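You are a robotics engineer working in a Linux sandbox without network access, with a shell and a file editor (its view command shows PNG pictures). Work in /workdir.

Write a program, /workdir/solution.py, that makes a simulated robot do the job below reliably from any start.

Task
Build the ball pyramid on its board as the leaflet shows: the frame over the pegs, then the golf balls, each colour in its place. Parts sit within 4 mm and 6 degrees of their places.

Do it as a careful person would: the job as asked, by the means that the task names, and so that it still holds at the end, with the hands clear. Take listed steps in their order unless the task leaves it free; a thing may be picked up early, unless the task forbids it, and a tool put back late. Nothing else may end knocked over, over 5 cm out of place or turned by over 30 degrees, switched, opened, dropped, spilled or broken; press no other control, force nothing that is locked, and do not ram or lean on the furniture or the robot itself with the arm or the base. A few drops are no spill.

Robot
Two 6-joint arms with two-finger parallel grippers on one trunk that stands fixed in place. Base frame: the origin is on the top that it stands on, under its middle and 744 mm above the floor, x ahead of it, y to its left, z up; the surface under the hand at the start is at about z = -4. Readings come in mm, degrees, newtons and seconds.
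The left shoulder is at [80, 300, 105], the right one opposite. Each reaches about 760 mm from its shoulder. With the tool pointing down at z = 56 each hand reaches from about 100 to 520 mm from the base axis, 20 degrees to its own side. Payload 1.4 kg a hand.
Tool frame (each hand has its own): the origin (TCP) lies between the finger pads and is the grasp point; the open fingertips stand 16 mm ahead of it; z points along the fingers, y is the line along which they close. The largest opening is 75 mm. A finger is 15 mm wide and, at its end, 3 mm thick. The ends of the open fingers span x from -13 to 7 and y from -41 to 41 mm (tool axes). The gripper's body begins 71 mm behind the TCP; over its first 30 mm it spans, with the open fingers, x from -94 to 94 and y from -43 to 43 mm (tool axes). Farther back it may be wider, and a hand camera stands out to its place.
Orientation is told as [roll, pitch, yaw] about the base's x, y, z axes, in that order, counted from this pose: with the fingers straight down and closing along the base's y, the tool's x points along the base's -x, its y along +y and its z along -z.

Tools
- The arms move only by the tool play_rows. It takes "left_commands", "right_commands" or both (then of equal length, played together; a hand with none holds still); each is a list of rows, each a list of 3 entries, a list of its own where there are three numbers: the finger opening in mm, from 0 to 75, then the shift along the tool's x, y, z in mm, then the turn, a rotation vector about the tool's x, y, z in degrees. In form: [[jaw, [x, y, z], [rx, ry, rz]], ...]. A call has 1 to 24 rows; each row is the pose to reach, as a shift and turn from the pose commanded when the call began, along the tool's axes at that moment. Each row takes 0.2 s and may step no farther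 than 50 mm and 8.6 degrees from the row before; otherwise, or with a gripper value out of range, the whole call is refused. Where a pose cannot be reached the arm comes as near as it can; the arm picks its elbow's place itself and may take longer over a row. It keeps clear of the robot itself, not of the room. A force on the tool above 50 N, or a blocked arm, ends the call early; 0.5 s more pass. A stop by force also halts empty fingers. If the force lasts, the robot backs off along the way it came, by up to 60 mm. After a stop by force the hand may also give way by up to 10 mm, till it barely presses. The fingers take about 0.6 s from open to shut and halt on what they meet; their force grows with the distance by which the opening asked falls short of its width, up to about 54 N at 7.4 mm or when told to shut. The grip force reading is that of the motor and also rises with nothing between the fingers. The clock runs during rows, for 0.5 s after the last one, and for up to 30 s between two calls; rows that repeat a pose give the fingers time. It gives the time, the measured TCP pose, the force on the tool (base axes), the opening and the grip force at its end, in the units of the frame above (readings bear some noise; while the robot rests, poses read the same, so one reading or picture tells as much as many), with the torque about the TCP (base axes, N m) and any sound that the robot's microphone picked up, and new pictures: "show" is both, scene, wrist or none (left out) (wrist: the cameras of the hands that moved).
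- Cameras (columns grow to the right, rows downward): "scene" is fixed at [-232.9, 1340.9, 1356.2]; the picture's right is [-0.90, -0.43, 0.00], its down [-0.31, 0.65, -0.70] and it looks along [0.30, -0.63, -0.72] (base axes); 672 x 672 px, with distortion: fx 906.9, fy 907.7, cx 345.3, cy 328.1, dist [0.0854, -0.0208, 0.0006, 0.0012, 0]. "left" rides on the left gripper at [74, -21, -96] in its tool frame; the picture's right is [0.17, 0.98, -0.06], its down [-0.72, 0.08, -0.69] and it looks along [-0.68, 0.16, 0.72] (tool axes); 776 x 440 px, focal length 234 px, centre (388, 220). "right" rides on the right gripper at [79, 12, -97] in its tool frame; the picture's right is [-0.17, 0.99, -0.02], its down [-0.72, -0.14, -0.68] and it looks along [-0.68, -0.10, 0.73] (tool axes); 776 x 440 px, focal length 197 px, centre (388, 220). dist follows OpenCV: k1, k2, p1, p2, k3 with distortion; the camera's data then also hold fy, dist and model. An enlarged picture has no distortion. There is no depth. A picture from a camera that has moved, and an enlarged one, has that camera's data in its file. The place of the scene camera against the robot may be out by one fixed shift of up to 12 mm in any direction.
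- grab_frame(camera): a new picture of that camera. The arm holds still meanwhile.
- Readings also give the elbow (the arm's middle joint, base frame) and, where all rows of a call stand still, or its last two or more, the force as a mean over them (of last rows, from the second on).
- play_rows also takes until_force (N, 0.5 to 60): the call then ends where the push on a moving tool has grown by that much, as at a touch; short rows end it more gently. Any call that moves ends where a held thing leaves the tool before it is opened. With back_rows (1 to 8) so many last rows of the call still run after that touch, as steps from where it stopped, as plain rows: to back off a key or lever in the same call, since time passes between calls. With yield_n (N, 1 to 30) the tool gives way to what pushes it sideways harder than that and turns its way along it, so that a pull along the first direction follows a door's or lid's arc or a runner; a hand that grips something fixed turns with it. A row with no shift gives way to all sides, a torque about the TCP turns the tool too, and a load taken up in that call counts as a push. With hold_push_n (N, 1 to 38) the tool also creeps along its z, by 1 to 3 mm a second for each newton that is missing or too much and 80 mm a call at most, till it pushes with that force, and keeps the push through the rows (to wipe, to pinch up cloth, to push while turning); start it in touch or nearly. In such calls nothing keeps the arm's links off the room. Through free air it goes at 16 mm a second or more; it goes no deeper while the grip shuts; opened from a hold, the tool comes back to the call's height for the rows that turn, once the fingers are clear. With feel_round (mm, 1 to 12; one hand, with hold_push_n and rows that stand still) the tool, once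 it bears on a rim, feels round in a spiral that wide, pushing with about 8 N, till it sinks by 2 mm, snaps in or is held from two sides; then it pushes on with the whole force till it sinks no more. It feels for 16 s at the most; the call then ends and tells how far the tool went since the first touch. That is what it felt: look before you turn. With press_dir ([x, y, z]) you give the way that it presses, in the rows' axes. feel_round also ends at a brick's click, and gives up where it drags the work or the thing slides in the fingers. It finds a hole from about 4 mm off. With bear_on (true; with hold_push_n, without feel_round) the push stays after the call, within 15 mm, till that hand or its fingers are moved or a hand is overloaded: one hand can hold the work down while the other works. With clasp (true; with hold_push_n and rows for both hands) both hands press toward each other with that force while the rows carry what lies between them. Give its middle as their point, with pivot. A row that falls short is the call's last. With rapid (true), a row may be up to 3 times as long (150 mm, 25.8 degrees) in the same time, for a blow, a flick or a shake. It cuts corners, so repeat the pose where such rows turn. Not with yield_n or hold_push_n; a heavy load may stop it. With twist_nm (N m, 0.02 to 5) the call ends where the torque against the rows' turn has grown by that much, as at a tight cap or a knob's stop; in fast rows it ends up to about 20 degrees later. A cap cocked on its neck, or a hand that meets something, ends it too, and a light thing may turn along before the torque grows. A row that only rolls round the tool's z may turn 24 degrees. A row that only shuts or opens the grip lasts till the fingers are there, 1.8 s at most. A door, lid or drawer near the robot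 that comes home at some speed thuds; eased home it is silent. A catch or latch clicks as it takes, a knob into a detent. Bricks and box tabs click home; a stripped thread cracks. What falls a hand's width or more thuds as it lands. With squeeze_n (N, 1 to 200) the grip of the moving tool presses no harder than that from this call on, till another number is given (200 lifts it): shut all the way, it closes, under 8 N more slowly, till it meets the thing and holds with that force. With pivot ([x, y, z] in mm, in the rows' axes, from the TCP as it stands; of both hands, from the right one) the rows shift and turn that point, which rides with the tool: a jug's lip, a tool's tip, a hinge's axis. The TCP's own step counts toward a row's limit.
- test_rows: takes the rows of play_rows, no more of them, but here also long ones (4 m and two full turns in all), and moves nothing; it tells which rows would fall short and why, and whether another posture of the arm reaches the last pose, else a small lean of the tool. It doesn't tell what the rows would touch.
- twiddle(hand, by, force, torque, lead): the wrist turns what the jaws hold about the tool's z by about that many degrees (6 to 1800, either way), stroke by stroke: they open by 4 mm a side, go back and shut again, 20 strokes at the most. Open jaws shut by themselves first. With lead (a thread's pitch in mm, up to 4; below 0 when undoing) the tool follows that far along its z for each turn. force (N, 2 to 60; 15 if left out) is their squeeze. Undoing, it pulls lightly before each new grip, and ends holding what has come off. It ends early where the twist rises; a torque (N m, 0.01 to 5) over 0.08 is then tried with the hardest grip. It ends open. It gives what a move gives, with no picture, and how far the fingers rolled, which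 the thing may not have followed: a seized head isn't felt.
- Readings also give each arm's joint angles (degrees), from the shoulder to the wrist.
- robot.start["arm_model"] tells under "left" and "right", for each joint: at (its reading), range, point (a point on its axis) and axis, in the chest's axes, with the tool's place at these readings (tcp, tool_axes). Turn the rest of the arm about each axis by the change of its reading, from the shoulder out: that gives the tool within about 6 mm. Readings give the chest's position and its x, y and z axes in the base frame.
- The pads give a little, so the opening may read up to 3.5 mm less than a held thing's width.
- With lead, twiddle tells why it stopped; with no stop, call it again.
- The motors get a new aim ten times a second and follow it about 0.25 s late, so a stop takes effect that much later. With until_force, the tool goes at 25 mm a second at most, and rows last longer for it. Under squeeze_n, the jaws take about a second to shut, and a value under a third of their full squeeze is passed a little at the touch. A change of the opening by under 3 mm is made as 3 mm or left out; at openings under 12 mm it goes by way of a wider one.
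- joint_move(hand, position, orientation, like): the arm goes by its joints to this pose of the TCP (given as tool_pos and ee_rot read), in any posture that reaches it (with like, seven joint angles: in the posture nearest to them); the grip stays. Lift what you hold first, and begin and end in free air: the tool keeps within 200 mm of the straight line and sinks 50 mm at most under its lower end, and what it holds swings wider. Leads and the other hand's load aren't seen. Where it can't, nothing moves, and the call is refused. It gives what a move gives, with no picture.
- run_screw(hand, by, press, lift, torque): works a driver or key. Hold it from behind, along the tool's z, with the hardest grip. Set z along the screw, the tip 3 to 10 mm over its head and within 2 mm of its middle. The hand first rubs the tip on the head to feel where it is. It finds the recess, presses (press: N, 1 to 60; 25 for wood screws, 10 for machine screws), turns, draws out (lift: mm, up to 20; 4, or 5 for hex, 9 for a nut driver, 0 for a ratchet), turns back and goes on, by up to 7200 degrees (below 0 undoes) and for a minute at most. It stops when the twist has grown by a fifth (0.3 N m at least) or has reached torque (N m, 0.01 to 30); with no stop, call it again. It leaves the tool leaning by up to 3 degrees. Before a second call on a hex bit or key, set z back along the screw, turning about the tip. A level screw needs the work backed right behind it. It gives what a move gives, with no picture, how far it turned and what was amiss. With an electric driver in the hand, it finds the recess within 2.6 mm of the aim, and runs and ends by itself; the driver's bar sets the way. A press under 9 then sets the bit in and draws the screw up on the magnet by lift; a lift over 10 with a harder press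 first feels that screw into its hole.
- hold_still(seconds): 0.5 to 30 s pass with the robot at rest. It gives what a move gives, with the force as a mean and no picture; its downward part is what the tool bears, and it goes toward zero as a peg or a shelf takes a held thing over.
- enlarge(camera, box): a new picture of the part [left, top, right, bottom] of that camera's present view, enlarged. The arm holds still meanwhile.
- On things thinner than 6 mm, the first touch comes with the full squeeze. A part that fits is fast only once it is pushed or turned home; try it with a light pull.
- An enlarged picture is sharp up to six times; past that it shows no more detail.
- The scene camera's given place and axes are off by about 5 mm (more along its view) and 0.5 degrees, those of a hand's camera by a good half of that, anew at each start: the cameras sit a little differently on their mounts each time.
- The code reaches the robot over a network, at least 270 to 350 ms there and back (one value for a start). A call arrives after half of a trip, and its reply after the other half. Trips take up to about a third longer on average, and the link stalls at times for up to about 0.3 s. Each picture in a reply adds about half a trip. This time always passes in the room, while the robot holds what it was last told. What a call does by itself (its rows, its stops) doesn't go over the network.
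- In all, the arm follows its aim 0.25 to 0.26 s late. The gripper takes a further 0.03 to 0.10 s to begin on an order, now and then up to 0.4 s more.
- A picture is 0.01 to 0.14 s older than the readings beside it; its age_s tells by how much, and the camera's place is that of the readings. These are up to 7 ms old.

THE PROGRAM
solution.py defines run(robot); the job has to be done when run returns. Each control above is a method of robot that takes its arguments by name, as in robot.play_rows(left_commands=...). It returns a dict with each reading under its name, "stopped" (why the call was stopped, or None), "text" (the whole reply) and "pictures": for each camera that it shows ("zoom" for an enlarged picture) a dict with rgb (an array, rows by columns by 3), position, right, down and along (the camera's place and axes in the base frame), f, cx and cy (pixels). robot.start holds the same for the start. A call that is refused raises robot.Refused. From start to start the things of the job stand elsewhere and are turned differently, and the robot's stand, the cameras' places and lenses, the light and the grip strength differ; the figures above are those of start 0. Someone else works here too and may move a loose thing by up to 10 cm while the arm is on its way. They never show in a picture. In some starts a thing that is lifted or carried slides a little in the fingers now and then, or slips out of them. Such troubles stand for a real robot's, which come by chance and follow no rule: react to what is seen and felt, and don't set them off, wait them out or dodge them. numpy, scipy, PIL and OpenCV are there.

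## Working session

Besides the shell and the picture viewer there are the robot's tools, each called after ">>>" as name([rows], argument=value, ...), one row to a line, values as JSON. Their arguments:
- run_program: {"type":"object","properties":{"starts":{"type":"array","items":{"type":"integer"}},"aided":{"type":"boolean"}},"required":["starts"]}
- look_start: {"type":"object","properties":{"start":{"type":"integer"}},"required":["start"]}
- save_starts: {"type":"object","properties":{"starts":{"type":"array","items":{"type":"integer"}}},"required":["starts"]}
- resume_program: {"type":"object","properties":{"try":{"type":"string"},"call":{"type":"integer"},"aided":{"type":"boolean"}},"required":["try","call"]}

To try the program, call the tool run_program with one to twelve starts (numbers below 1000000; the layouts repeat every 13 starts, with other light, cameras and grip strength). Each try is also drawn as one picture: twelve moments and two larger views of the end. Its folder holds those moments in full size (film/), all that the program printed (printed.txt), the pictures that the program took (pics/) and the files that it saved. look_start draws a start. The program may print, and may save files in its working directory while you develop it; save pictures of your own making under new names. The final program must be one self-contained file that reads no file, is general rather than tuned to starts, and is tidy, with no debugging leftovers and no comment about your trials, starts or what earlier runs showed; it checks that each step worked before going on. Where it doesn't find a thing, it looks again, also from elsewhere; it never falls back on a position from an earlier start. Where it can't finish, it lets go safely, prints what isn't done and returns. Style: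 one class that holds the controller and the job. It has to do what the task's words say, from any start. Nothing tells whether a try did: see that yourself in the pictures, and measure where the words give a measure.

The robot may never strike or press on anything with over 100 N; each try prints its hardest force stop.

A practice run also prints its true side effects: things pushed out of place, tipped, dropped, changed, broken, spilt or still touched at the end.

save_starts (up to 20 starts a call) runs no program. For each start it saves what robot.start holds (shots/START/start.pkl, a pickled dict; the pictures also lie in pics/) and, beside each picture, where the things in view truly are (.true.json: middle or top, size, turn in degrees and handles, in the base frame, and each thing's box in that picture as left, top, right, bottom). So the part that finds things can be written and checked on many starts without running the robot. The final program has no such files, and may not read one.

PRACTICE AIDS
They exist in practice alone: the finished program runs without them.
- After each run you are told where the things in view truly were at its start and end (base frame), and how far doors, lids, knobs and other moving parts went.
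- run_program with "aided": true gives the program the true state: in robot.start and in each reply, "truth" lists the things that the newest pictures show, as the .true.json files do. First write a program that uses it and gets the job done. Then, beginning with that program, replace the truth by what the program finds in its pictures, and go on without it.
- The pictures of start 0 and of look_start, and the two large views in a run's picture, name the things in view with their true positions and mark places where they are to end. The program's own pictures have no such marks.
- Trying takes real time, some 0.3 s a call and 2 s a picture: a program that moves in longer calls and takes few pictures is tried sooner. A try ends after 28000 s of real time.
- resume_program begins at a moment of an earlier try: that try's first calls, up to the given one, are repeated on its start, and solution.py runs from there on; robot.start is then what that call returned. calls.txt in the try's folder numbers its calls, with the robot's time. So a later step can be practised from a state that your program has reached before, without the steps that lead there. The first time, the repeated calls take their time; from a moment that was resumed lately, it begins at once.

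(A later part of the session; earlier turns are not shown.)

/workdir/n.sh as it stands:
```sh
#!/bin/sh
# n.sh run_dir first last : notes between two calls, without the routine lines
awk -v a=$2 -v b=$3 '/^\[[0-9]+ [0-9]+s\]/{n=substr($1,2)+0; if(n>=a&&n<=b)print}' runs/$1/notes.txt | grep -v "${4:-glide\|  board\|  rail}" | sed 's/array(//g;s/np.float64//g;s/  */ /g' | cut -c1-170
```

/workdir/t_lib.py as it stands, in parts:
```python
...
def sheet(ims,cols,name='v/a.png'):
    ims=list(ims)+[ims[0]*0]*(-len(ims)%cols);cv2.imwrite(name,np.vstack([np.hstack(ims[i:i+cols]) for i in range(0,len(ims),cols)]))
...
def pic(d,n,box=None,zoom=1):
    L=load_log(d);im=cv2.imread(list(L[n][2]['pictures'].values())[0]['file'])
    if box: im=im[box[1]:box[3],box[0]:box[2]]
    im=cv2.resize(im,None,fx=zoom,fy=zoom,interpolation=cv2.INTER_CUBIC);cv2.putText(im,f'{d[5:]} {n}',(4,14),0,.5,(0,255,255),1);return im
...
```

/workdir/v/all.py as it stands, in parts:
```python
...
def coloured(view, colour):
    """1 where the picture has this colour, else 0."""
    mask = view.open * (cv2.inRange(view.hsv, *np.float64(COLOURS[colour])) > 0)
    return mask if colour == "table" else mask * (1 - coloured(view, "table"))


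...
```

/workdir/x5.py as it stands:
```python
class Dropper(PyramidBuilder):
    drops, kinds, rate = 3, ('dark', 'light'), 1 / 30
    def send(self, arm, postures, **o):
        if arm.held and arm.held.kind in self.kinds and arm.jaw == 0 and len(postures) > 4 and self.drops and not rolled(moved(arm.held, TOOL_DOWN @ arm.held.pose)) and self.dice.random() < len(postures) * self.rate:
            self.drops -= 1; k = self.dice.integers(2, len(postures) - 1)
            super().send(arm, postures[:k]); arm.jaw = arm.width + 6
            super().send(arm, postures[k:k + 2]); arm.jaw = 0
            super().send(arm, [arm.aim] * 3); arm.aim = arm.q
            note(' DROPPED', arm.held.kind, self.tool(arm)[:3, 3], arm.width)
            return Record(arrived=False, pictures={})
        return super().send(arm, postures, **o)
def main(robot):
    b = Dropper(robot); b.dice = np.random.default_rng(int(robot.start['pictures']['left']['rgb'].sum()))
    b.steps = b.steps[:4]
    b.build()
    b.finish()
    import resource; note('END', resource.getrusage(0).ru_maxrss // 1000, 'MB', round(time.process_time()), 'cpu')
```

>>> run_program(starts=[52,53,54,55,56,57,61,62], aided=true)

```text
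start 52: the program ran to its end; ended at 421 s after 154 calls; force stops 0; side effects: none; picture: runs/014_start52/film.png
truly, at the start (base frame, mm): pyramid board middle [297.0, 189.0, 16.0], turned 169.0 degrees; dark rail middle [469.0, 142.0, 4.0], turned -84.0 degrees; light rail middle [345.0, 0.0, 4.0], turned 1.0 degrees; dark rail middle [311.0, -52.0, 4.0], turned 170.0 degrees; light rail middle [292.0, 371.0, 4.0], turned 160.0 degrees; orange golf ball middle [566.0, 547.0, 17.0], turned -34.0 degrees; white golf ball middle [179.0, -296.0, 17.0], turned -164.0 degrees; orange golf ball middle [494.0, 323.0, 17.0], turned 51.0 degrees; white golf ball middle [250.0, -288.0, 17.0], turned -90.0 degrees; white golf ball middle [368.0, 518.0, 22.0], turned 167.0 degrees; white golf ball middle [260.0, -199.0, 22.0], turned -177.0 degrees; orange golf ball middle [227.0, 660.0, 17.0], turned 69.0 degrees; orange golf ball middle [520.0, -112.0, 17.0], turned 112.0 degrees; yellow golf ball middle [500.0, 639.0, 17.0], turned -20.0 degrees; yellow golf ball middle [133.0, -62.0, 17.0], turned 30.0 degrees; yellow golf ball middle [516.0, -203.0, 17.0], turned -10.0 degrees
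truly, at the end (base frame, mm): pyramid board middle [295.0, 189.0, 16.0], turned 169.0 degrees; dark rail middle [204.0, 195.0, 25.0], turned -101.0 degrees; light rail middle [308.0, 259.0, 26.0], turned -11.0 degrees; dark rail middle [382.0, 161.0, 25.0], turned 79.0 degrees; light rail middle [277.0, 96.0, 26.0], turned 169.0 degrees; orange golf ball middle [566.0, 547.0, 17.0], turned -34.0 degrees; white golf ball middle [179.0, -296.0, 17.0], turned -164.0 degrees; orange golf ball middle [494.0, 323.0, 17.0], turned 51.0 degrees; white golf ball middle [250.0, -288.0, 17.0], turned -90.0 degrees; white golf ball middle [368.0, 518.0, 22.0], turned 167.0 degrees; white golf ball middle [260.0, -199.0, 22.0], turned -177.0 degrees; orange golf ball middle [227.0, 660.0, 17.0], turned 69.0 degrees; white golf ball middle [268.0, -124.0, 22.0], turned -33.0 degrees; yellow golf ball middle [500.0, 639.0, 17.0], turned -20.0 degrees; yellow golf ball middle [133.0, -62.0, 17.0], turned 30.0 degrees; yellow golf ball middle [318.0, 662.0, 17.0], turned 162.0 degrees
The pyramid is built.

start 53: the program ran to its end; ended at 980 s after 342 calls; force stops 0; side effects: none; picture: runs/014_start53/film.png
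truly, at the start (base frame, mm): pyramid board middle [345.0, -126.0, 16.0], turned -85.0 degrees; dark rail middle [109.0, -126.0, 4.0], turned -88.0 degrees; light rail middle [452.0, -319.0, 4.0], turned 173.0 degrees; dark rail middle [286.0, 88.0, 4.0], turned 6.0 degrees; light rail middle [285.0, 37.0, 4.0], turned 179.0 degrees; orange golf ball middle [264.0, 328.0, 17.0], turned -173.0 degrees; orange golf ball middle [378.0, 178.0, 22.0], turned -173.0 degrees; white golf ball middle [269.0, -610.0, 17.0], turned -178.0 degrees; white golf ball middle [103.0, 15.0, 17.0], turned -145.0 degrees; white golf ball middle [633.0, -381.0, 17.0], turned -92.0 degrees; orange golf ball middle [398.0, 390.0, 17.0], turned -25.0 degrees; white golf ball middle [487.0, -559.0, 17.0], turned 0.0 degrees; orange golf ball middle [514.0, -232.0, 17.0], turned 90.0 degrees; yellow golf ball middle [71.0, 161.0, 17.0], turned 84.0 degrees; yellow golf ball middle [322.0, -280.0, 17.0], turned -84.0 degrees; yellow golf ball middle [477.0, 104.0, 17.0], turned 28.0 degrees
truly, at the end (base frame, mm): pyramid board middle [345.0, -126.0, 16.0], turned -85.0 degrees; dark rail middle [363.0, -212.0, 25.0], turned -175.0 degrees; light rail middle [437.0, -118.0, 26.0], turned -85.0 degrees; dark rail middle [348.0, -37.0, 25.0], turned 5.0 degrees; light rail middle [274.0, -131.0, 26.0], turned 95.0 degrees; white golf ball middle [113.0, -443.0, 17.0], turned -76.0 degrees; orange golf ball middle [378.0, 178.0, 22.0], turned -173.0 degrees; white golf ball middle [269.0, -610.0, 17.0], turned -178.0 degrees; white golf ball middle [103.0, 15.0, 17.0], turned -145.0 degrees; white golf ball middle [633.0, -381.0, 17.0], turned -92.0 degrees; orange golf ball middle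 [398.0, 390.0, 17.0], turned -25.0 degrees; white golf ball middle [487.0, -559.0, 17.0], turned 0.0 degrees; orange golf ball middle [514.0, -232.0, 17.0], turned 90.0 degrees; yellow golf ball middle [322.0, -280.0, 17.0], turned -84.0 degrees; yellow golf ball middle [477.0, 104.0, 17.0], turned 28.0 degrees; yellow golf ball middle [350.0, -600.0, 17.0], turned 16.0 degrees
The pyramid is built.

start 54: the program ran to its end; ended at 543 s after 185 calls; force stops 0; side effects: none; picture: runs/014_start54/film.png
truly, at the start (base frame, mm): pyramid board middle [298.0, 186.0, 12.0], turned -94.0 degrees; dark rail middle [348.0, 336.0, 0.0], turned -9.0 degrees; light rail middle [192.0, 49.0, 0.0], turned -3.0 degrees; dark rail middle [284.0, 441.0, 0.0], turned -4.0 degrees; light rail middle [301.0, -13.0, 0.0], turned -4.0 degrees; orange golf ball middle [473.0, 338.0, 13.0], turned 32.0 degrees; white golf ball middle [134.0, -38.0, 13.0], turned -19.0 degrees; orange golf ball middle [179.0, 376.0, 13.0], turned 8.0 degrees; white golf ball middle [26.0, 153.0, 13.0], turned -29.0 degrees; white golf ball middle [555.0, 582.0, 13.0], turned -3.0 degrees; white golf ball middle [246.0, -262.0, 13.0], turned 145.0 degrees; orange golf ball middle [332.0, 696.0, 13.0], turned 152.0 degrees; white golf ball middle [325.0, -141.0, 18.0], turned -80.0 degrees; orange golf ball middle [420.0, -265.0, 13.0], turned 3.0 degrees; yellow golf ball middle [151.0, 491.0, 13.0], turned 139.0 degrees; yellow golf ball middle [518.0, -105.0, 13.0], turned 57.0 degrees
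truly, at the end (base frame, mm): pyramid board middle [298.0, 186.0, 12.0], turned -94.0 degrees; dark rail middle [314.0, 272.0, 21.0], turned -4.0 degrees; light rail middle [388.0, 180.0, 21.0], turned 86.0 degrees; dark rail middle [302.0, 99.0, 21.0], turned -4.0 degrees; light rail middle [229.0, 190.0, 21.0], turned 86.0 degrees; orange golf ball middle [473.0, 338.0, 13.0], turned 32.0 degrees; orange golf ball middle [179.0, 376.0, 13.0], turned 8.0 degrees; white golf ball middle [26.0, 153.0, 13.0], turned -29.0 degrees; white golf ball middle [555.0, 582.0, 13.0], turned -3.0 degrees; white golf ball middle [246.0, -262.0, 13.0], turned 145.0 degrees; orange golf ball middle [332.0, 696.0, 13.0], turned 152.0 degrees; white golf ball middle [325.0, -141.0, 18.0], turned -80.0 degrees; orange golf ball middle [420.0, -265.0, 13.0], turned 3.0 degrees; yellow golf ball middle [151.0, 491.0, 13.0], turned 139.0 degrees; yellow golf ball middle [518.0, -105.0, 13.0], turned 57.0 degrees; yellow golf ball middle [510.0, 432.0, 13.0], turned -83.0 degrees
The pyramid is built.

start 55: the program ran to its end; ended at 449 s after 159 calls; force stops 0; side effects: none; picture: runs/014_start55/film.png
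truly, at the start (base frame, mm): pyramid board middle [280.0, 253.0, 13.0], turned -97.0 degrees; dark rail middle [342.0, 13.0, 1.0], turned -19.0 degrees; light rail middle [232.0, 106.0, 1.0], turned -9.0 degrees; dark rail middle [426.0, 447.0, 1.0], turned -12.0 degrees; light rail middle [390.0, 398.0, 1.0], turned -23.0 degrees; orange golf ball middle [276.0, 726.0, 14.0], turned -1.0 degrees; white golf ball middle [519.0, -100.0, 14.0], turned 137.0 degrees; orange golf ball middle [355.0, 695.0, 14.0], turned -81.0 degrees; white golf ball middle [367.0, -254.0, 14.0], turned 127.0 degrees; white golf ball middle [653.0, 490.0, 14.0], turned -67.0 degrees; white golf ball middle [433.0, 147.0, 14.0], turned 5.0 degrees; orange golf ball middle [555.0, 651.0, 14.0], turned 0.0 degrees; white golf ball middle [465.0, 46.0, 14.0], turned 3.0 degrees; orange golf ball middle [60.0, 79.0, 14.0], turned -107.0 degrees; yellow golf ball middle [520.0, 376.0, 14.0], turned 153.0 degrees; yellow golf ball middle [283.0, -269.0, 14.0], turned 16.0 degrees
truly, at the end (base frame, mm): pyramid board middle [280.0, 253.0, 13.0], turned -97.0 degrees; dark rail middle [301.0, 337.0, 22.0], turned -7.0 degrees; light rail middle [211.0, 261.0, 22.0], turned -97.0 degrees; dark rail middle [280.0, 165.0, 22.0], turned -7.0 degrees; light rail middle [370.0, 241.0, 22.0], turned 83.0 degrees; orange golf ball middle [276.0, 726.0, 14.0], turned -1.0 degrees; white golf ball middle [519.0, -100.0, 14.0], turned 137.0 degrees; orange golf ball middle [355.0, 695.0, 14.0], turned -81.0 degrees; white golf ball middle [367.0, -254.0, 14.0], turned 127.0 degrees; white golf ball middle [653.0, 490.0, 14.0], turned -67.0 degrees; white golf ball middle [433.0, 147.0, 14.0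], turned 5.0 degrees; orange golf ball middle [555.0, 651.0, 14.0], turned 0.0 degrees; orange golf ball middle [60.0, 79.0, 14.0], turned -107.0 degrees; yellow golf ball middle [520.0, 376.0, 14.0], turned 153.0 degrees; yellow golf ball middle [283.0, -269.0, 14.0], turned 16.0 degrees; yellow golf ball middle [104.0, 520.0, 14.0], turned -55.0 degrees
The pyramid is built.

start 56: the program ran to its end; ended at 656 s after 237 calls; force stops 0; side effects: none; picture: runs/014_start56/film.png
truly, at the start (base frame, mm): pyramid board middle [294.0, -269.0, 18.0], turned -90.0 degrees; dark rail middle [300.0, -109.0, 5.0], turned -9.0 degrees; light rail middle [408.0, -55.0, 5.0], turned -174.0 degrees; dark rail middle [337.0, -428.0, 5.0], turned 10.0 degrees; light rail middle [356.0, -498.0, 5.0], turned -6.0 degrees; orange golf ball middle [71.0, -142.0, 19.0], turned -130.0 degrees; white golf ball middle [500.0, -498.0, 19.0], turned 127.0 degrees; orange golf ball middle [486.0, -153.0, 19.0], turned -110.0 degrees; white golf ball middle [542.0, -684.0, 19.0], turned -79.0 degrees; white golf ball middle [145.0, 104.0, 19.0], turned -41.0 degrees; white golf ball middle [108.0, -632.0, 19.0], turned -94.0 degrees; orange golf ball middle [559.0, 82.0, 19.0], turned 14.0 degrees; white golf ball middle [477.0, -362.0, 19.0], turned 101.0 degrees; orange golf ball middle [600.0, -579.0, 19.0], turned 131.0 degrees; yellow golf ball middle [213.0, 187.0, 19.0], turned 173.0 degrees; yellow golf ball middle [36.0, -571.0, 19.0], turned -14.0 degrees
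truly, at the end (base frame, mm): pyramid board middle [294.0, -269.0, 18.0], turned -90.0 degrees; dark rail middle [305.0, -367.0, 28.0], turned 0.0 degrees; light rail middle [395.0, -270.0, 28.0], turned -91.0 degrees; dark rail middle [306.0, -172.0, 28.0], turned 0.0 degrees; light rail middle [216.0, -268.0, 28.0], turned -90.0 degrees; orange golf ball middle [71.0, -142.0, 19.0], turned -130.0 degrees; white golf ball middle [500.0, -498.0, 19.0], turned 127.0 degrees; orange golf ball middle [486.0, -153.0, 19.0], turned -110.0 degrees; white golf ball middle [542.0, -684.0, 19.0], turned -79.0 degrees; white golf ball middle [145.0, 104.0, 19.0], turned -41.0 degrees; white golf ball middle [108.0, -632.0, 19.0], turned -94.0 degrees; orange golf ball middle [559.0, 82.0, 19.0], turned 14.0 degrees; white golf ball middle [477.0, -362.0, 19.0], turned 101.0 degrees; orange golf ball middle [600.0, -579.0, 19.0], turned 131.0 degrees; yellow golf ball middle [213.0, 187.0, 19.0], turned 173.0 degrees; yellow golf ball middle [36.0, -571.0, 19.0], turned -14.0 degrees
The pyramid is built.

start 57: the program ran to its end; ended at 462 s after 161 calls; force stops 0; side effects: bp side was dropped, not set down; picture: runs/014_start57/film.png
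truly, at the start (base frame, mm): pyramid board middle [257.0, 302.0, 17.0], turned -101.0 degrees; dark rail middle [306.0, 450.0, 4.0], turned -14.0 degrees; light rail middle [300.0, 106.0, 4.0], turned -25.0 degrees; dark rail middle [330.0, 495.0, 4.0], turned -11.0 degrees; light rail middle [253.0, 47.0, 4.0], turned -5.0 degrees; orange golf ball middle [453.0, 712.0, 18.0], turned -127.0 degrees; white golf ball middle [508.0, -65.0, 18.0], turned 8.0 degrees; orange golf ball middle [322.0, 735.0, 18.0], turned 9.0 degrees; white golf ball middle [395.0, -173.0, 18.0], turned 6.0 degrees; white golf ball middle [90.0, 499.0, 18.0], turned 51.0 degrees; white golf ball middle [245.0, -177.0, 18.0], turned -177.0 degrees; orange golf ball middle [529.0, 517.0, 18.0], turned 104.0 degrees; white golf ball middle [95.0, 16.0, 18.0], turned -169.0 degrees; orange golf ball middle [454.0, 283.0, 18.0], turned -34.0 degrees; yellow golf ball middle [242.0, 587.0, 23.0], turned -133.0 degrees; yellow golf ball middle [50.0, -95.0, 18.0], turned 41.0 degrees
truly, at the end (base frame, mm): pyramid board middle [257.0, 302.0, 17.0], turned -101.0 degrees; dark rail middle [250.0, 210.0, 27.0], turned -11.0 degrees; light rail middle [184.0, 318.0, 27.0], turned 79.0 degrees; dark rail middle [286.0, 392.0, 27.0], turned -11.0 degrees; light rail middle [352.0, 284.0, 27.0], turned -101.0 degrees; orange golf ball middle [453.0, 712.0, 18.0], turned -127.0 degrees; white golf ball middle [508.0, -65.0, 18.0], turned 8.0 degrees; orange golf ball middle [322.0, 735.0, 18.0], turned 9.0 degrees; white golf ball middle [395.0, -173.0, 18.0], turned 6.0 degrees; orange golf ball middle [529.0, 517.0, 18.0], turned 104.0 degrees; white golf ball middle [95.0, 16.0, 18.0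], turned -169.0 degrees; orange golf ball middle [454.0, 283.0, 18.0], turned -34.0 degrees; yellow golf ball middle [242.0, 587.0, 23.0], turned -133.0 degrees; yellow golf ball middle [50.0, -95.0, 18.0], turned 41.0 degrees; yellow golf ball middle [594.0, 603.0, 18.0], turned -141.0 degrees; yellow golf ball middle [74.0, 107.0, 18.0], turned -64.0 degrees
The pyramid is built.

start 61: the program ran to its end; ended at 714 s after 248 calls; force stops 0; side effects: none; picture: runs/014_start61/film.png
truly, at the start (base frame, mm): pyramid board middle [236.0, -200.0, 17.0], turned -88.0 degrees; dark rail middle [233.0, -56.0, 4.0], turned -6.0 degrees; light rail middle [248.0, -373.0, 4.0], turned 4.0 degrees; dark rail middle [227.0, -2.0, 4.0], turned -9.0 degrees; light rail middle [290.0, -417.0, 4.0], turned 2.0 degrees; orange golf ball middle [68.0, 138.0, 17.0], turned 50.0 degrees; white golf ball middle [425.0, -266.0, 17.0], turned 153.0 degrees; white golf ball middle [549.0, -447.0, 17.0], turned -1.0 degrees; white golf ball middle [-1.0, -185.0, 17.0], turned 55.0 degrees; white golf ball middle [100.0, -533.0, 17.0], turned -91.0 degrees; orange golf ball middle [528.0, 142.0, 17.0], turned -125.0 degrees; white golf ball middle [431.0, -399.0, 17.0], turned -80.0 degrees; orange golf ball middle [339.0, -649.0, 17.0], turned -62.0 degrees; yellow golf ball middle [391.0, -4.0, 17.0], turned -51.0 degrees; yellow golf ball middle [209.0, -669.0, 17.0], turned 20.0 degrees; yellow golf ball middle [102.0, -19.0, 17.0], turned 82.0 degrees
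truly, at the end (base frame, mm): pyramid board middle [236.0, -200.0, 17.0], turned -88.0 degrees; dark rail middle [249.0, -289.0, 26.0], turned 2.0 degrees; light rail middle [329.0, -197.0, 26.0], turned 92.0 degrees; dark rail middle [244.0, -110.0, 26.0], turned 2.0 degrees; light rail middle [164.0, -202.0, 26.0], turned 92.0 degrees; orange golf ball middle [68.0, 138.0, 17.0], turned 50.0 degrees; white golf ball middle [425.0, -266.0, 17.0], turned 153.0 degrees; white golf ball middle [549.0, -447.0, 17.0], turned -1.0 degrees; white golf ball middle [-1.0, -185.0, 17.0], turned 55.0 degrees; white golf ball middle [100.0, -533.0, 17.0], turned -91.0 degrees; orange golf ball middle [528.0, 142.0, 17.0], turned -125.0 degrees; white golf ball middle [431.0, -399.0, 17.0], turned -80.0 degrees; orange golf ball middle [339.0, -649.0, 17.0], turned -62.0 degrees; yellow golf ball middle [443.0, -10.0, 17.0], turned -70.0 degrees; yellow golf ball middle [209.0, -669.0, 17.0], turned 20.0 degrees; yellow golf ball middle [102.0, -19.0, 17.0], turned 82.0 degrees
The pyramid is built.

start 62: the program ran to its end; ended at 474 s after 165 calls; force stops 0; side effects: bp side was dropped, not set down; picture: runs/014_start62/film.png
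truly, at the start (base frame, mm): pyramid board middle [275.0, 206.0, 17.0], turned -83.0 degrees; dark rail middle [326.0, 44.0, 5.0], turned -23.0 degrees; light rail middle [273.0, 357.0, 5.0], turned -8.0 degrees; dark rail middle [281.0, 402.0, 5.0], turned -10.0 degrees; light rail middle [313.0, -35.0, 5.0], turned -11.0 degrees; orange golf ball middle [330.0, 653.0, 18.0], turned 153.0 degrees; white golf ball middle [92.0, -11.0, 18.0], turned -139.0 degrees; orange golf ball middle [470.0, 384.0, 18.0], turned 156.0 degrees; white golf ball middle [494.0, -263.0, 18.0], turned 97.0 degrees; white golf ball middle [485.0, 265.0, 18.0], turned -157.0 degrees; white golf ball middle [527.0, -68.0, 18.0], turned -9.0 degrees; orange golf ball middle [511.0, 655.0, 18.0], turned 149.0 degrees; white golf ball middle [543.0, -133.0, 18.0], turned -76.0 degrees; orange golf ball middle [296.0, -246.0, 18.0], turned -161.0 degrees; yellow golf ball middle [165.0, 451.0, 18.0], turned 123.0 degrees; yellow golf ball middle [39.0, -126.0, 18.0], turned 15.0 degrees
truly, at the end (base frame, mm): pyramid board middle [275.0, 206.0, 17.0], turned -83.0 degrees; dark rail middle [295.0, 123.0, 26.0], turned 7.0 degrees; light rail middle [208.0, 198.0, 26.0], turned -83.0 degrees; dark rail middle [276.0, 291.0, 26.0], turned 7.0 degrees; light rail middle [364.0, 216.0, 26.0], turned -83.0 degrees; orange golf ball middle [330.0, 653.0, 18.0], turned 153.0 degrees; white golf ball middle [92.0, -11.0, 18.0], turned -139.0 degrees; orange golf ball middle [470.0, 384.0, 18.0], turned 156.0 degrees; white golf ball middle [494.0, -263.0, 18.0], turned 97.0 degrees; white golf ball middle [485.0, 265.0, 18.0], turned -157.0 degrees; white golf ball middle [527.0, -68.0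, 18.0], turned -9.0 degrees; orange golf ball middle [511.0, 655.0, 18.0], turned 149.0 degrees; white golf ball middle [543.0, -133.0, 18.0], turned -76.0 degrees; yellow golf ball middle [165.0, 451.0, 18.0], turned 123.0 degrees; yellow golf ball middle [39.0, -126.0, 18.0], turned 15.0 degrees; yellow golf ball middle [563.0, 463.0, 18.0], turned 69.0 degrees
The pyramid is built.
```

```bash
cd /workdir; cp -r src v/src_014; for s in 52 53 54 55 56 57 61 62; do echo "== $s"; grep -h "DROPPED\|left the tool\|END\|round\|SEARCH\|JUDGED\|REFUSED\|NO ROUTE" runs/014_start$s/notes.txt | sed 's/array//g;s/np.float64//g;s/  */ /g;s/\.0//g;s/[(),]//g' | cut -c1-190; done
```

```text
== 52
[56 202s] round [[310. -51. 3.] 0 0.99 [ 1.3 -1.1 0.6]] [[469 142 4] 0 [311 -52 4] 0] {}
[67 228s] DROPPED dark [2754 -44.51 88.29] 0
[68 230s] round [[307. -52. 3.] 0 0.98 [0.7 1.5 0.9]] [[469 142 4] 0 [308 -50 4] 0] {}
[104 300s] DROPPED dark [209.37 218.27 36.12] 19.1
[154 421s] END 246 MB 100 cpu
== 53
[60 215s] STOPPED stopped in row 5 left hand: the held thing left the tool; the commanded pose is now the measured one time: 214.6
[61 216s] round [[289. 90. 3.] 0 0.94 [-2.9 -2.1 0.6] [133. -88. 6.] -90 0.86 [-1.1 -1.  0.1]] [[132 -89 6] 90 [286 88 4] 0] {}
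[83 279s] round [[129. 103. 4.] 0 0.98 [-1.2 -1.7 0.2]] [[128 101 4] 0 [286 88 4] 0] {}
[140 402s] DROPPED light [ 291.57 -162.53 117.18] 0
[141 402s] round [[ 322. -144. 35.] 0 0.96 [-0.7 -0.5 -1.5]] [[321 -144 33] 7 [285 37 4] 0] {}
[177 490s] DROPPED light [ 274.97 -101.3 71.68] 0
[180 495s] round [] [[437 -118 26] 0 [266 -127 33] 25] {'light': 1}
[182 509s] round [[ 266. -129. 32.] 0 0.93 [-0.2 1.6 1.4]] [[437 -118 26] 0 [266 -127 33] 25] {}
[188 536s] SEARCH
[219 630s] round [] [[437 -118 26] 0 [266 -127 33] 25] {'light': 1}
[221 644s] round [] [[437 -118 26] 0 [266 -127 33] 25] {'light': 1}
[223 653s] round [[363. 270. 6.] -90 0.75 [ 74.  -387.9 20.1]] [[437 -118 26] 0 [266 -127 33] 25] {}
[226 672s] round [] [[437 -118 26] 0 [266 -127 33] 25] {'light': 1}
[228 684s] round [] [[437 -118 26] 0 [266 -127 33] 25] {'light': 1}
[230 692s] round [] [[437 -118 26] 0 [266 -127 33] 25] {'light': 1}
[233 708s] round [] [[437 -118 26] 0 [266 -127 33] 25] {'light': 1}
[233 708s] SEARCH
[273 823s] DROPPED light [ 2733 -107.29 57.14] 18.2
[284 846s] round [[301. 19. 4.] 0 0.99 [ 0.2 -1.6 -0.4]] [[437 -118 26] 0 [301 17 4] 0] {}
[316 919s] round [[495. -61. 4.] 0 1 [-0.7 -0.3 -0.4]] [[437 -118 26] 0 [494 -61 4] 0] {}
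[342 980s] END 335 MB 250 cpu
== 54
[62 220s] DROPPED dark [287.58 2819 107.92] 0
[63 221s] round [] [[348 336 0] 0 [316 340 16] 0] {'dark': 1}
[65 234s] round [[317. 339. 15.] 0 0.87 [-0.9 1.5 1. ]] [[348 336 0] 0 [316 340 16] 0] {}
[117 362s] DROPPED light [272.97 -10.5 67.76] 0
[118 363s] round [[191. 48. 1.] 0 0.94 [ 0.6 0.9 -0.5]] [[192 49 0] 0 [300 -11 0] 0] {'light': 1}
[120 377s] round [] [[192 49 0] 0 [300 -11 0] 0] {'light': 1}
[123 393s] round [[192. 47. 1.] 0 0.97 [-0.3 1.7 -1. ] [301. -13. 1.] 0 0.95 [-0.9 2.4 -1.2]] [[192 49 0] 0 [300 -11 0] 0] {}
[134 420s] DROPPED light [2591 -9.36 63.97] 0
[135 422s] round [[193. 49. 1.] 0 0.95 [-1.2 -0.4 -0.8] [235. -19. 2.] 0 0.76 [63.3 3.9 -1.8]] [[192 49 0] 0 [298 -15 0] 0] {}
[140 440s] round [[191. 47. 1.] 0 0.75 [ 0.6 2.3 -0.6] [297. -18. 1.] 0 0.99 [ 0.7 3.1 -0.6]] [[192 49 0] 0 [298 -15 0] 0] {}
[185 543s] END 292 MB 140 cpu
== 55
[82 261s] DROPPED dark [252.69 166.89 63.89] 0
[85 266s] round [[263. 163. 60.] 180 0.88 [ 16.9 2.2 -37.6]] [[300 338 22] 0 [280 165 22] 0] {}
[87 279s] JUDGED dark True
[99 307s] DROPPED light [375.99 339.48 97.91] 0
[100 308s] round [[440. 395. 0.] 0 0.96 [0.7 2.9 0.7]] [[232 106 1] 0 [441 398 1] 0] {}
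[114 346s] DROPPED light [3674 244.87 108.64] 0
[115 347s] round [[429. 267. 0.] 0 0.8 [1.4 2.4 0.9]] [[232 106 1] 0 [430 269 1] 0] {}
[159 449s] END 258 MB 104 cpu
== 56
[61 214s] round [[ 231. -421. 5.] 180 0.99 [ 6.2 -0.5 -0.3]] [[300 -109 5] 0 [237 -421 5] 0] {}
[64 228s] round [[ 236. -420. 5.] 0 0.83 [ 1.3 -1.1 -0.2]] [[300 -109 5] 0 [237 -421 5] 0] {}
[93 284s] DROPPED dark [ 271.25 -363.83 74.64] 0
[96 289s] round [[ 303. -364. 41.] 0 0.95 [ 2.5 -2.  -12.9]] [[305 -366 28] 0 [306 -172 28] 0] {}
[98 301s] JUDGED dark True
[110 329s] DROPPED light [ 397.19 -213.89 115.6 ] 0
[111 330s] round [[ 424. -234. 27.] 0 0.97 [-0.1 0.5 1.2]] [[424 -234 28] 17 [356 -498 5] 0] {}
[115 351s] JUDGED dark False
[124 372s] STOPPED stopped in row 6 right hand: the held thing left the tool; the commanded pose is now the measured one time: 372.1
[125 373s] round [[ 422. -233. 29.] -90 0.91 [-0.3 -0.2 -1.3]] [[422 -233 28] 85 [356 -498 5] 0] {'dark': 1}
[141 419s] round [[506. -19. 5.] 0 0.94 [ 0.5 -1.8 0.2]] [[507 -21 5] 0 [356 -498 5] 0] {'dark': 1}
[141 419s] SEARCH
[167 490s] JUDGED dark True
[179 524s] DROPPED light [ 420.61 -197.67 129.89] 0
[180 525s] round [[ 427. -115. 6.] 0 0.98 [-0.9 -0.6 -0.6]] [[426 -116 5] 0 [356 -498 5] 0] {}
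[237 656s] END 336 MB 157 cpu
== 57
[64 217s] DROPPED dark [237.41 219.46 142.29] 0
[65 218s] round [] [[306 450 4] 0 [315 273 27] 0] {'dark': 1}
[67 229s] round [] [[306 450 4] 0 [315 273 27] 0] {'dark': 1}
[69 240s] round [] [[306 450 4] 0 [315 273 27] 0] {'dark': 1}
[71 251s] round [[315. 275. 26.] 0 0.92 [ 0.5 -1.7 0.6]] [[306 450 4] 0 [315 273 27] 0] {}
[106 335s] DROPPED dark [245.62 2121 89.26] 0
[109 339s] DROPPED dark [245.22 212.47 145.27] 0
[111 341s] round [[251. 211. 33.] 0 0.95 [-0.6 -0.9 -5.6]] [[250 210 27] 0 [286 392 27] 0] {}
[113 354s] JUDGED dark True
[161 462s] END 288 MB 129 cpu
== 61
[65 227s] DROPPED dark [252.87 -57.45 101.12] 0
[66 228s] round [[234. -55. 6.] 0 0.95 [-1.4 -0.7 -1.9] [239. 2. 8.] 90 0.86 [-1.5 -1.  -1.8]] [[233 -56 4] 0 [237 1 6] 90] {}
[87 286s] round [[431. 120. 5.] 0 0.97 [ 1.7 -2.  -1.1]] [[233 -56 4] 0 [433 118 4] 0] {}
[99 323s] DROPPED dark [299.52 372 93.92] 0
[100 324s] round [[232. -56. 6.] 0 0.98 [ 1.1 -0.3 -2.2]] [[233 -56 4] 0 [325 -5 14] 86] {'dark': 1}
[102 339s] round [[312. 0. 24.] 90 0.91 [ 3.3 -5.2 -9.8]] [[233 -56 4] 0 [315 -5 14] 87] {}
[127 411s] round [[234. 241. 6.] 0 0.98 [-0.7 -0.1 -1.6]] [[231 -56 4] 0 [233 241 4] 0] {}
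[138 437s] DROPPED dark [239.68 238.64 89.46] 0
[139 438s] round [] [[231 -56 4] 0 [236 240 4] 0] {'dark': 1}
[141 453s] round [[237. 240. 7.] 0 0.92 [-0.9 -0.3 -2.7]] [[231 -56 4] 0 [236 240 4] 0] {}
[144 461s] round [[232. 243. 6.] 180 0.99 [ 4.1 -3.4 -2.1]] [[231 -56 4] 0 [236 240 4] 0] {}
[147 468s] round [[237. 241. 6.] 0 0.97 [-0.9 -1.  -2.2]] [[231 -56 4] 0 [236 240 4] 0] {}
[180 545s] STOPPED stopped in row 6 right hand: the held thing left the tool; the commanded pose is now the measured one time: 545.3
[181 546s] round [] [[225 -55 4] 0 [244 -110 26] 0] {'dark': 1}
[184 564s] round [[225. -56. 5.] 0 0.95 [ 0.5 0.7 -1.3]] [[225 -55 4] 0 [244 -110 26] 0] {}
[248 714s] END 299 MB 175 cpu
== 62
[63 210s] DROPPED dark [247.21 286.2 79.51] 0
[66 214s] round [[275. 288. 29.] 0 0.82 [ 1.4 2.7 -2.6]] [[326 44 5] 0 [276 291 26] 0] {}
[70 234s] JUDGED dark True
[82 260s] DROPPED dark [270.7 116.54 64.54] 0
[85 264s] round [] [[295 123 26] 0 [276 291 26] 0] {'dark': 1 'light': 1}
[87 281s] round [] [[295 123 26] 0 [276 291 26] 0] {'dark': 1}
[90 298s] round [[284. 124. 42.] 0 0.83 [ 10.5 -0.7 -16. ]] [[295 123 26] 0 [276 291 26] 0] {}
[92 312s] JUDGED dark True
[103 336s] DROPPED light [283.36 -30.36 69.71] 0
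[104 337s] round [[311. -36. 5.] 0 0.9 [-0.1 3.5 0.4]] [[273 357 5] 0 [311 -32 5] 0] {}
[140 413s] JUDGED light False
[165 474s] END 249 MB 134 cpu
```

```bash
cd /workdir && ./n.sh 014_start53 180 345 | grep -v " round\|load\|off" | cut -c1-150; ./n.sh 014_start62 128 165 "glide\|  board" | cut -c1-150; cat > v/t1.py <<'EOF'
from t_lib import *
sheet([pic(f'runs/014_start{s}',n) for s,n in ((53,182),(53,221),(57,67),(57,69),(56,61),(55,85))],2)
EOF
./py v/t1.py
```

```text
[188 536s] STEP None
[188 536s] SEARCH
[215 604s] found loooopwwwwwyyyy
[215 604s] STEP ('light', 'left', [363.18, 271.62, 6.13]), -90, [410. , 320. , 8.26]), 7.0)
[218 628s] hover light seen False [363.18 271.62 6.13] -90 moved [0. 0. 0.] sup 0.65 214 truth [ 73.8 -389.6 19.9]
[218 628s] PICK FAILED
[223 653s] STEP ('light', 'left', [363. , 269.91, 5.94]), -90, [410. , 320. , 8.26]), 7.1)
[225 670s] hover light seen False [363. 269.91 5.94] -90 moved [0. 0. 0.] sup 0.75 208 truth [ 74. -387.9 20.1]
[225 670s] PICK FAILED
[233 708s] STEP None
[233 708s] SEARCH
[260 785s] found loooopwwwwwyyyy
[260 785s] STEP ('light', 'right', [ 266.45, -126.08, 32.2 ]), 0, [ 274.5 , -129.19, 24.49]), 7.7)
[262 804s] hover light seen True [ 266.21 -129. 34.63] 0 moved [-0.24 -2.92 2.44] sup 0.80 93 truth [-0.2 2. -1.6]
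[265 809s] rise [ 0.76 -1.9 -1.08] sup 0.85 0.97 88
[267 813s] width 18.6 19.6 [-1.83 -0.63 -1.02]
[270 818s] way 2.1 [47.62 8.99 96.44 74.6 -0.23 44.65] drop 2
[273 823s] DROPPED light [ 273.03 -107.29 57.14] 18.2
[275 826s] placed False truth [-1.7 3.8 82.3]
[275 826s] PLACE FAILED
[277 832s] lay [290. 20. 4.18] 30 [ 46.95 38.24 59.71 81.42 -1.96 -49.45] 0
[288 860s] STEP ('light', 'right', [301.96, 17.65, 4.59]), 0, [ 275.64, -130.56, 25.65]), 6.5)
[290 866s] hover light seen True [299.88 19.3 4.79] 0 moved [-2.09 1.65 0.2 ] sup 0.97 189 truth [ 1.1 -2.3 -0.8]
[292 870s] rise [ 1.98 -1.16 -0.32] sup 0.91 0.94 210
[294 874s] width 18.6 19.6 [ 0.6 -1.19 -1.15]
[297 881s] way 4.2 [ 23.65 -8.38 114.2 66.64 22.14 66.91] drop 2
[307 900s] placed False truth [ -1.5 -18.7 85.2]
[307 900s] PLACE FAILED
[309 905s] lay [490. -60. 4.18] 26 [22.72 45.56 47.56 78.68 18.17 62.02] 2
[320 929s] STEP ('light', 'right', [494.66, -60.7 , 4.39]), 0, [ 275.62, -130.04, 25.09]), 8.0)
[322 936s] hover light seen True [494.83 -60.45 4.17] 0 moved [ 0.16 0.25 -0.22] sup 0.99 177 truth [-0.8 -0.6 -0.2]
[324 940s] rise [-1.34 2.16 -0.32] sup 0.86 0.98 169
[326 944s] width 18.6 19.6 [-0.48 -1.07 -3.44]
[329 949s] way 2.4 [ 15.72 -7.93 116.72 70.05 10.32 -102.74] drop 2
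[332 955s] engaged 7.8
[333 956s] seat [ 0.59 0.59 -0.24 1.21 -0.91 5.82] F [2.6, -2.5, 8.1]
[337 964s] placed True truth [-1.1 -0.7 -0.1]
[342 980s] END 335 MB 250 cpu
[130 390s] load [ 0. -1. -0.4 1.4 -0.72 -0.48] 0.82 0.82 82 [0.1 3.7 0.6]
[130 390s] way 1.2 [-36.47 -15.99 119.8 78.65 -1.42 -44.19] drop 2
[132 394s] load [-0. -0.26 -0.03 -0.32 0.68 0.19] 0.87 0.87 83 [-0.6 3.4 0.5]
[132 394s] off [-0.26 -0.35 17.87] [ 0.34 -0.26 19.67]
[133 396s] engaged 8.1
[134 397s] seat [ 0.45 -0.4 0.03 0.59 0.04 5.08] F [0.4, 0.7, 4.1]
[138 404s] placed True truth [-0.5 2.8 0.2]
[140 413s] rail light par 0.93 175 [0.64 0.96 0.82 0.57 0.64 0.34 0.39 0.4 0.3 ] [2.8 0. 5. ]
[140 413s] JUDGED light False
[140 413s] rail light par 0.64 187 [0.96 0.54 0.41 0.45 0.45 0.34 0.4 0.25 0.33] [0.3 1.2 1.5]
[142 420s] rail light par 0.45 144 [0.84 0.97 0.95 0.6 0.75 0.39 0.45 0.48 0.4 ] [1.1 1.7 4.9]
[142 420s] rail light par 0.95 167 [0.98 0.5 0.37 0.5 0.51 0.36 0.46 0.23 0.33] [-1.4 2.7 0.8]
[142 420s] STEP ('light', 'left', [364.34, 215.81, 30.98]), 0, [362.87, 214.33, 25.07]), 1.7)
[145 432s] hover light seen True [364.05 214.03 31.68] 0 moved [-0.28 -1.78 0.7 ] sup 0.98 148 truth [-0.1 2. -1.7]
[147 436s] rise [-0.17 -0.52 -1.75] sup 0.89 0.91 134
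[149 440s] width 18.2 18.8 [-0.76 1.46 0.74]
[152 444s] load [-0.02 -1.79 -0.72 -1.2 -0.34 -0.47] 0.87 0.87 87 [-1.1 3.1 0. ]
[152 444s] way 1.5 [ -9.89 8.55 97.14 75.56 -3.74 109.61] drop 2
[154 448s] load [-0.02 -0.5 0. 0.99 -0.42 0.18] 0.88 0.88 85 [-1.1 2.2 -0.2]
[154 448s] off [ 0.3 -0.54 19.62] [ 0.9 -0.48 22. ]
[155 450s] engaged 8.9
[156 451s] seat [-0.21 0.18 0.04 0.2 -1.28 8.21] F [-1.7, 0.0, 5.0]
[160 458s] placed True truth [0.2 1.6 0. ]
[162 465s] rail light par 0.90 179 [0.94 0.49 0.4 0.58 0.33 0.25 0.36 0.35 0.31] [2.5 2. 0.2]
[164 470s] rail light par 0.49 126 [0.97 0.75 0.36 0.81 0.28 0.41 0.52 0.33 0.39] [-0.1 1.2 0.4]
[164 470s] rail light par 0.98 175 [0.98 0.52 0.38 0.53 0.4 0.27 0.39 0.34 0.47] [-1.6 2.6 0. ]
[165 474s] END 249 MB 134 cpu
```

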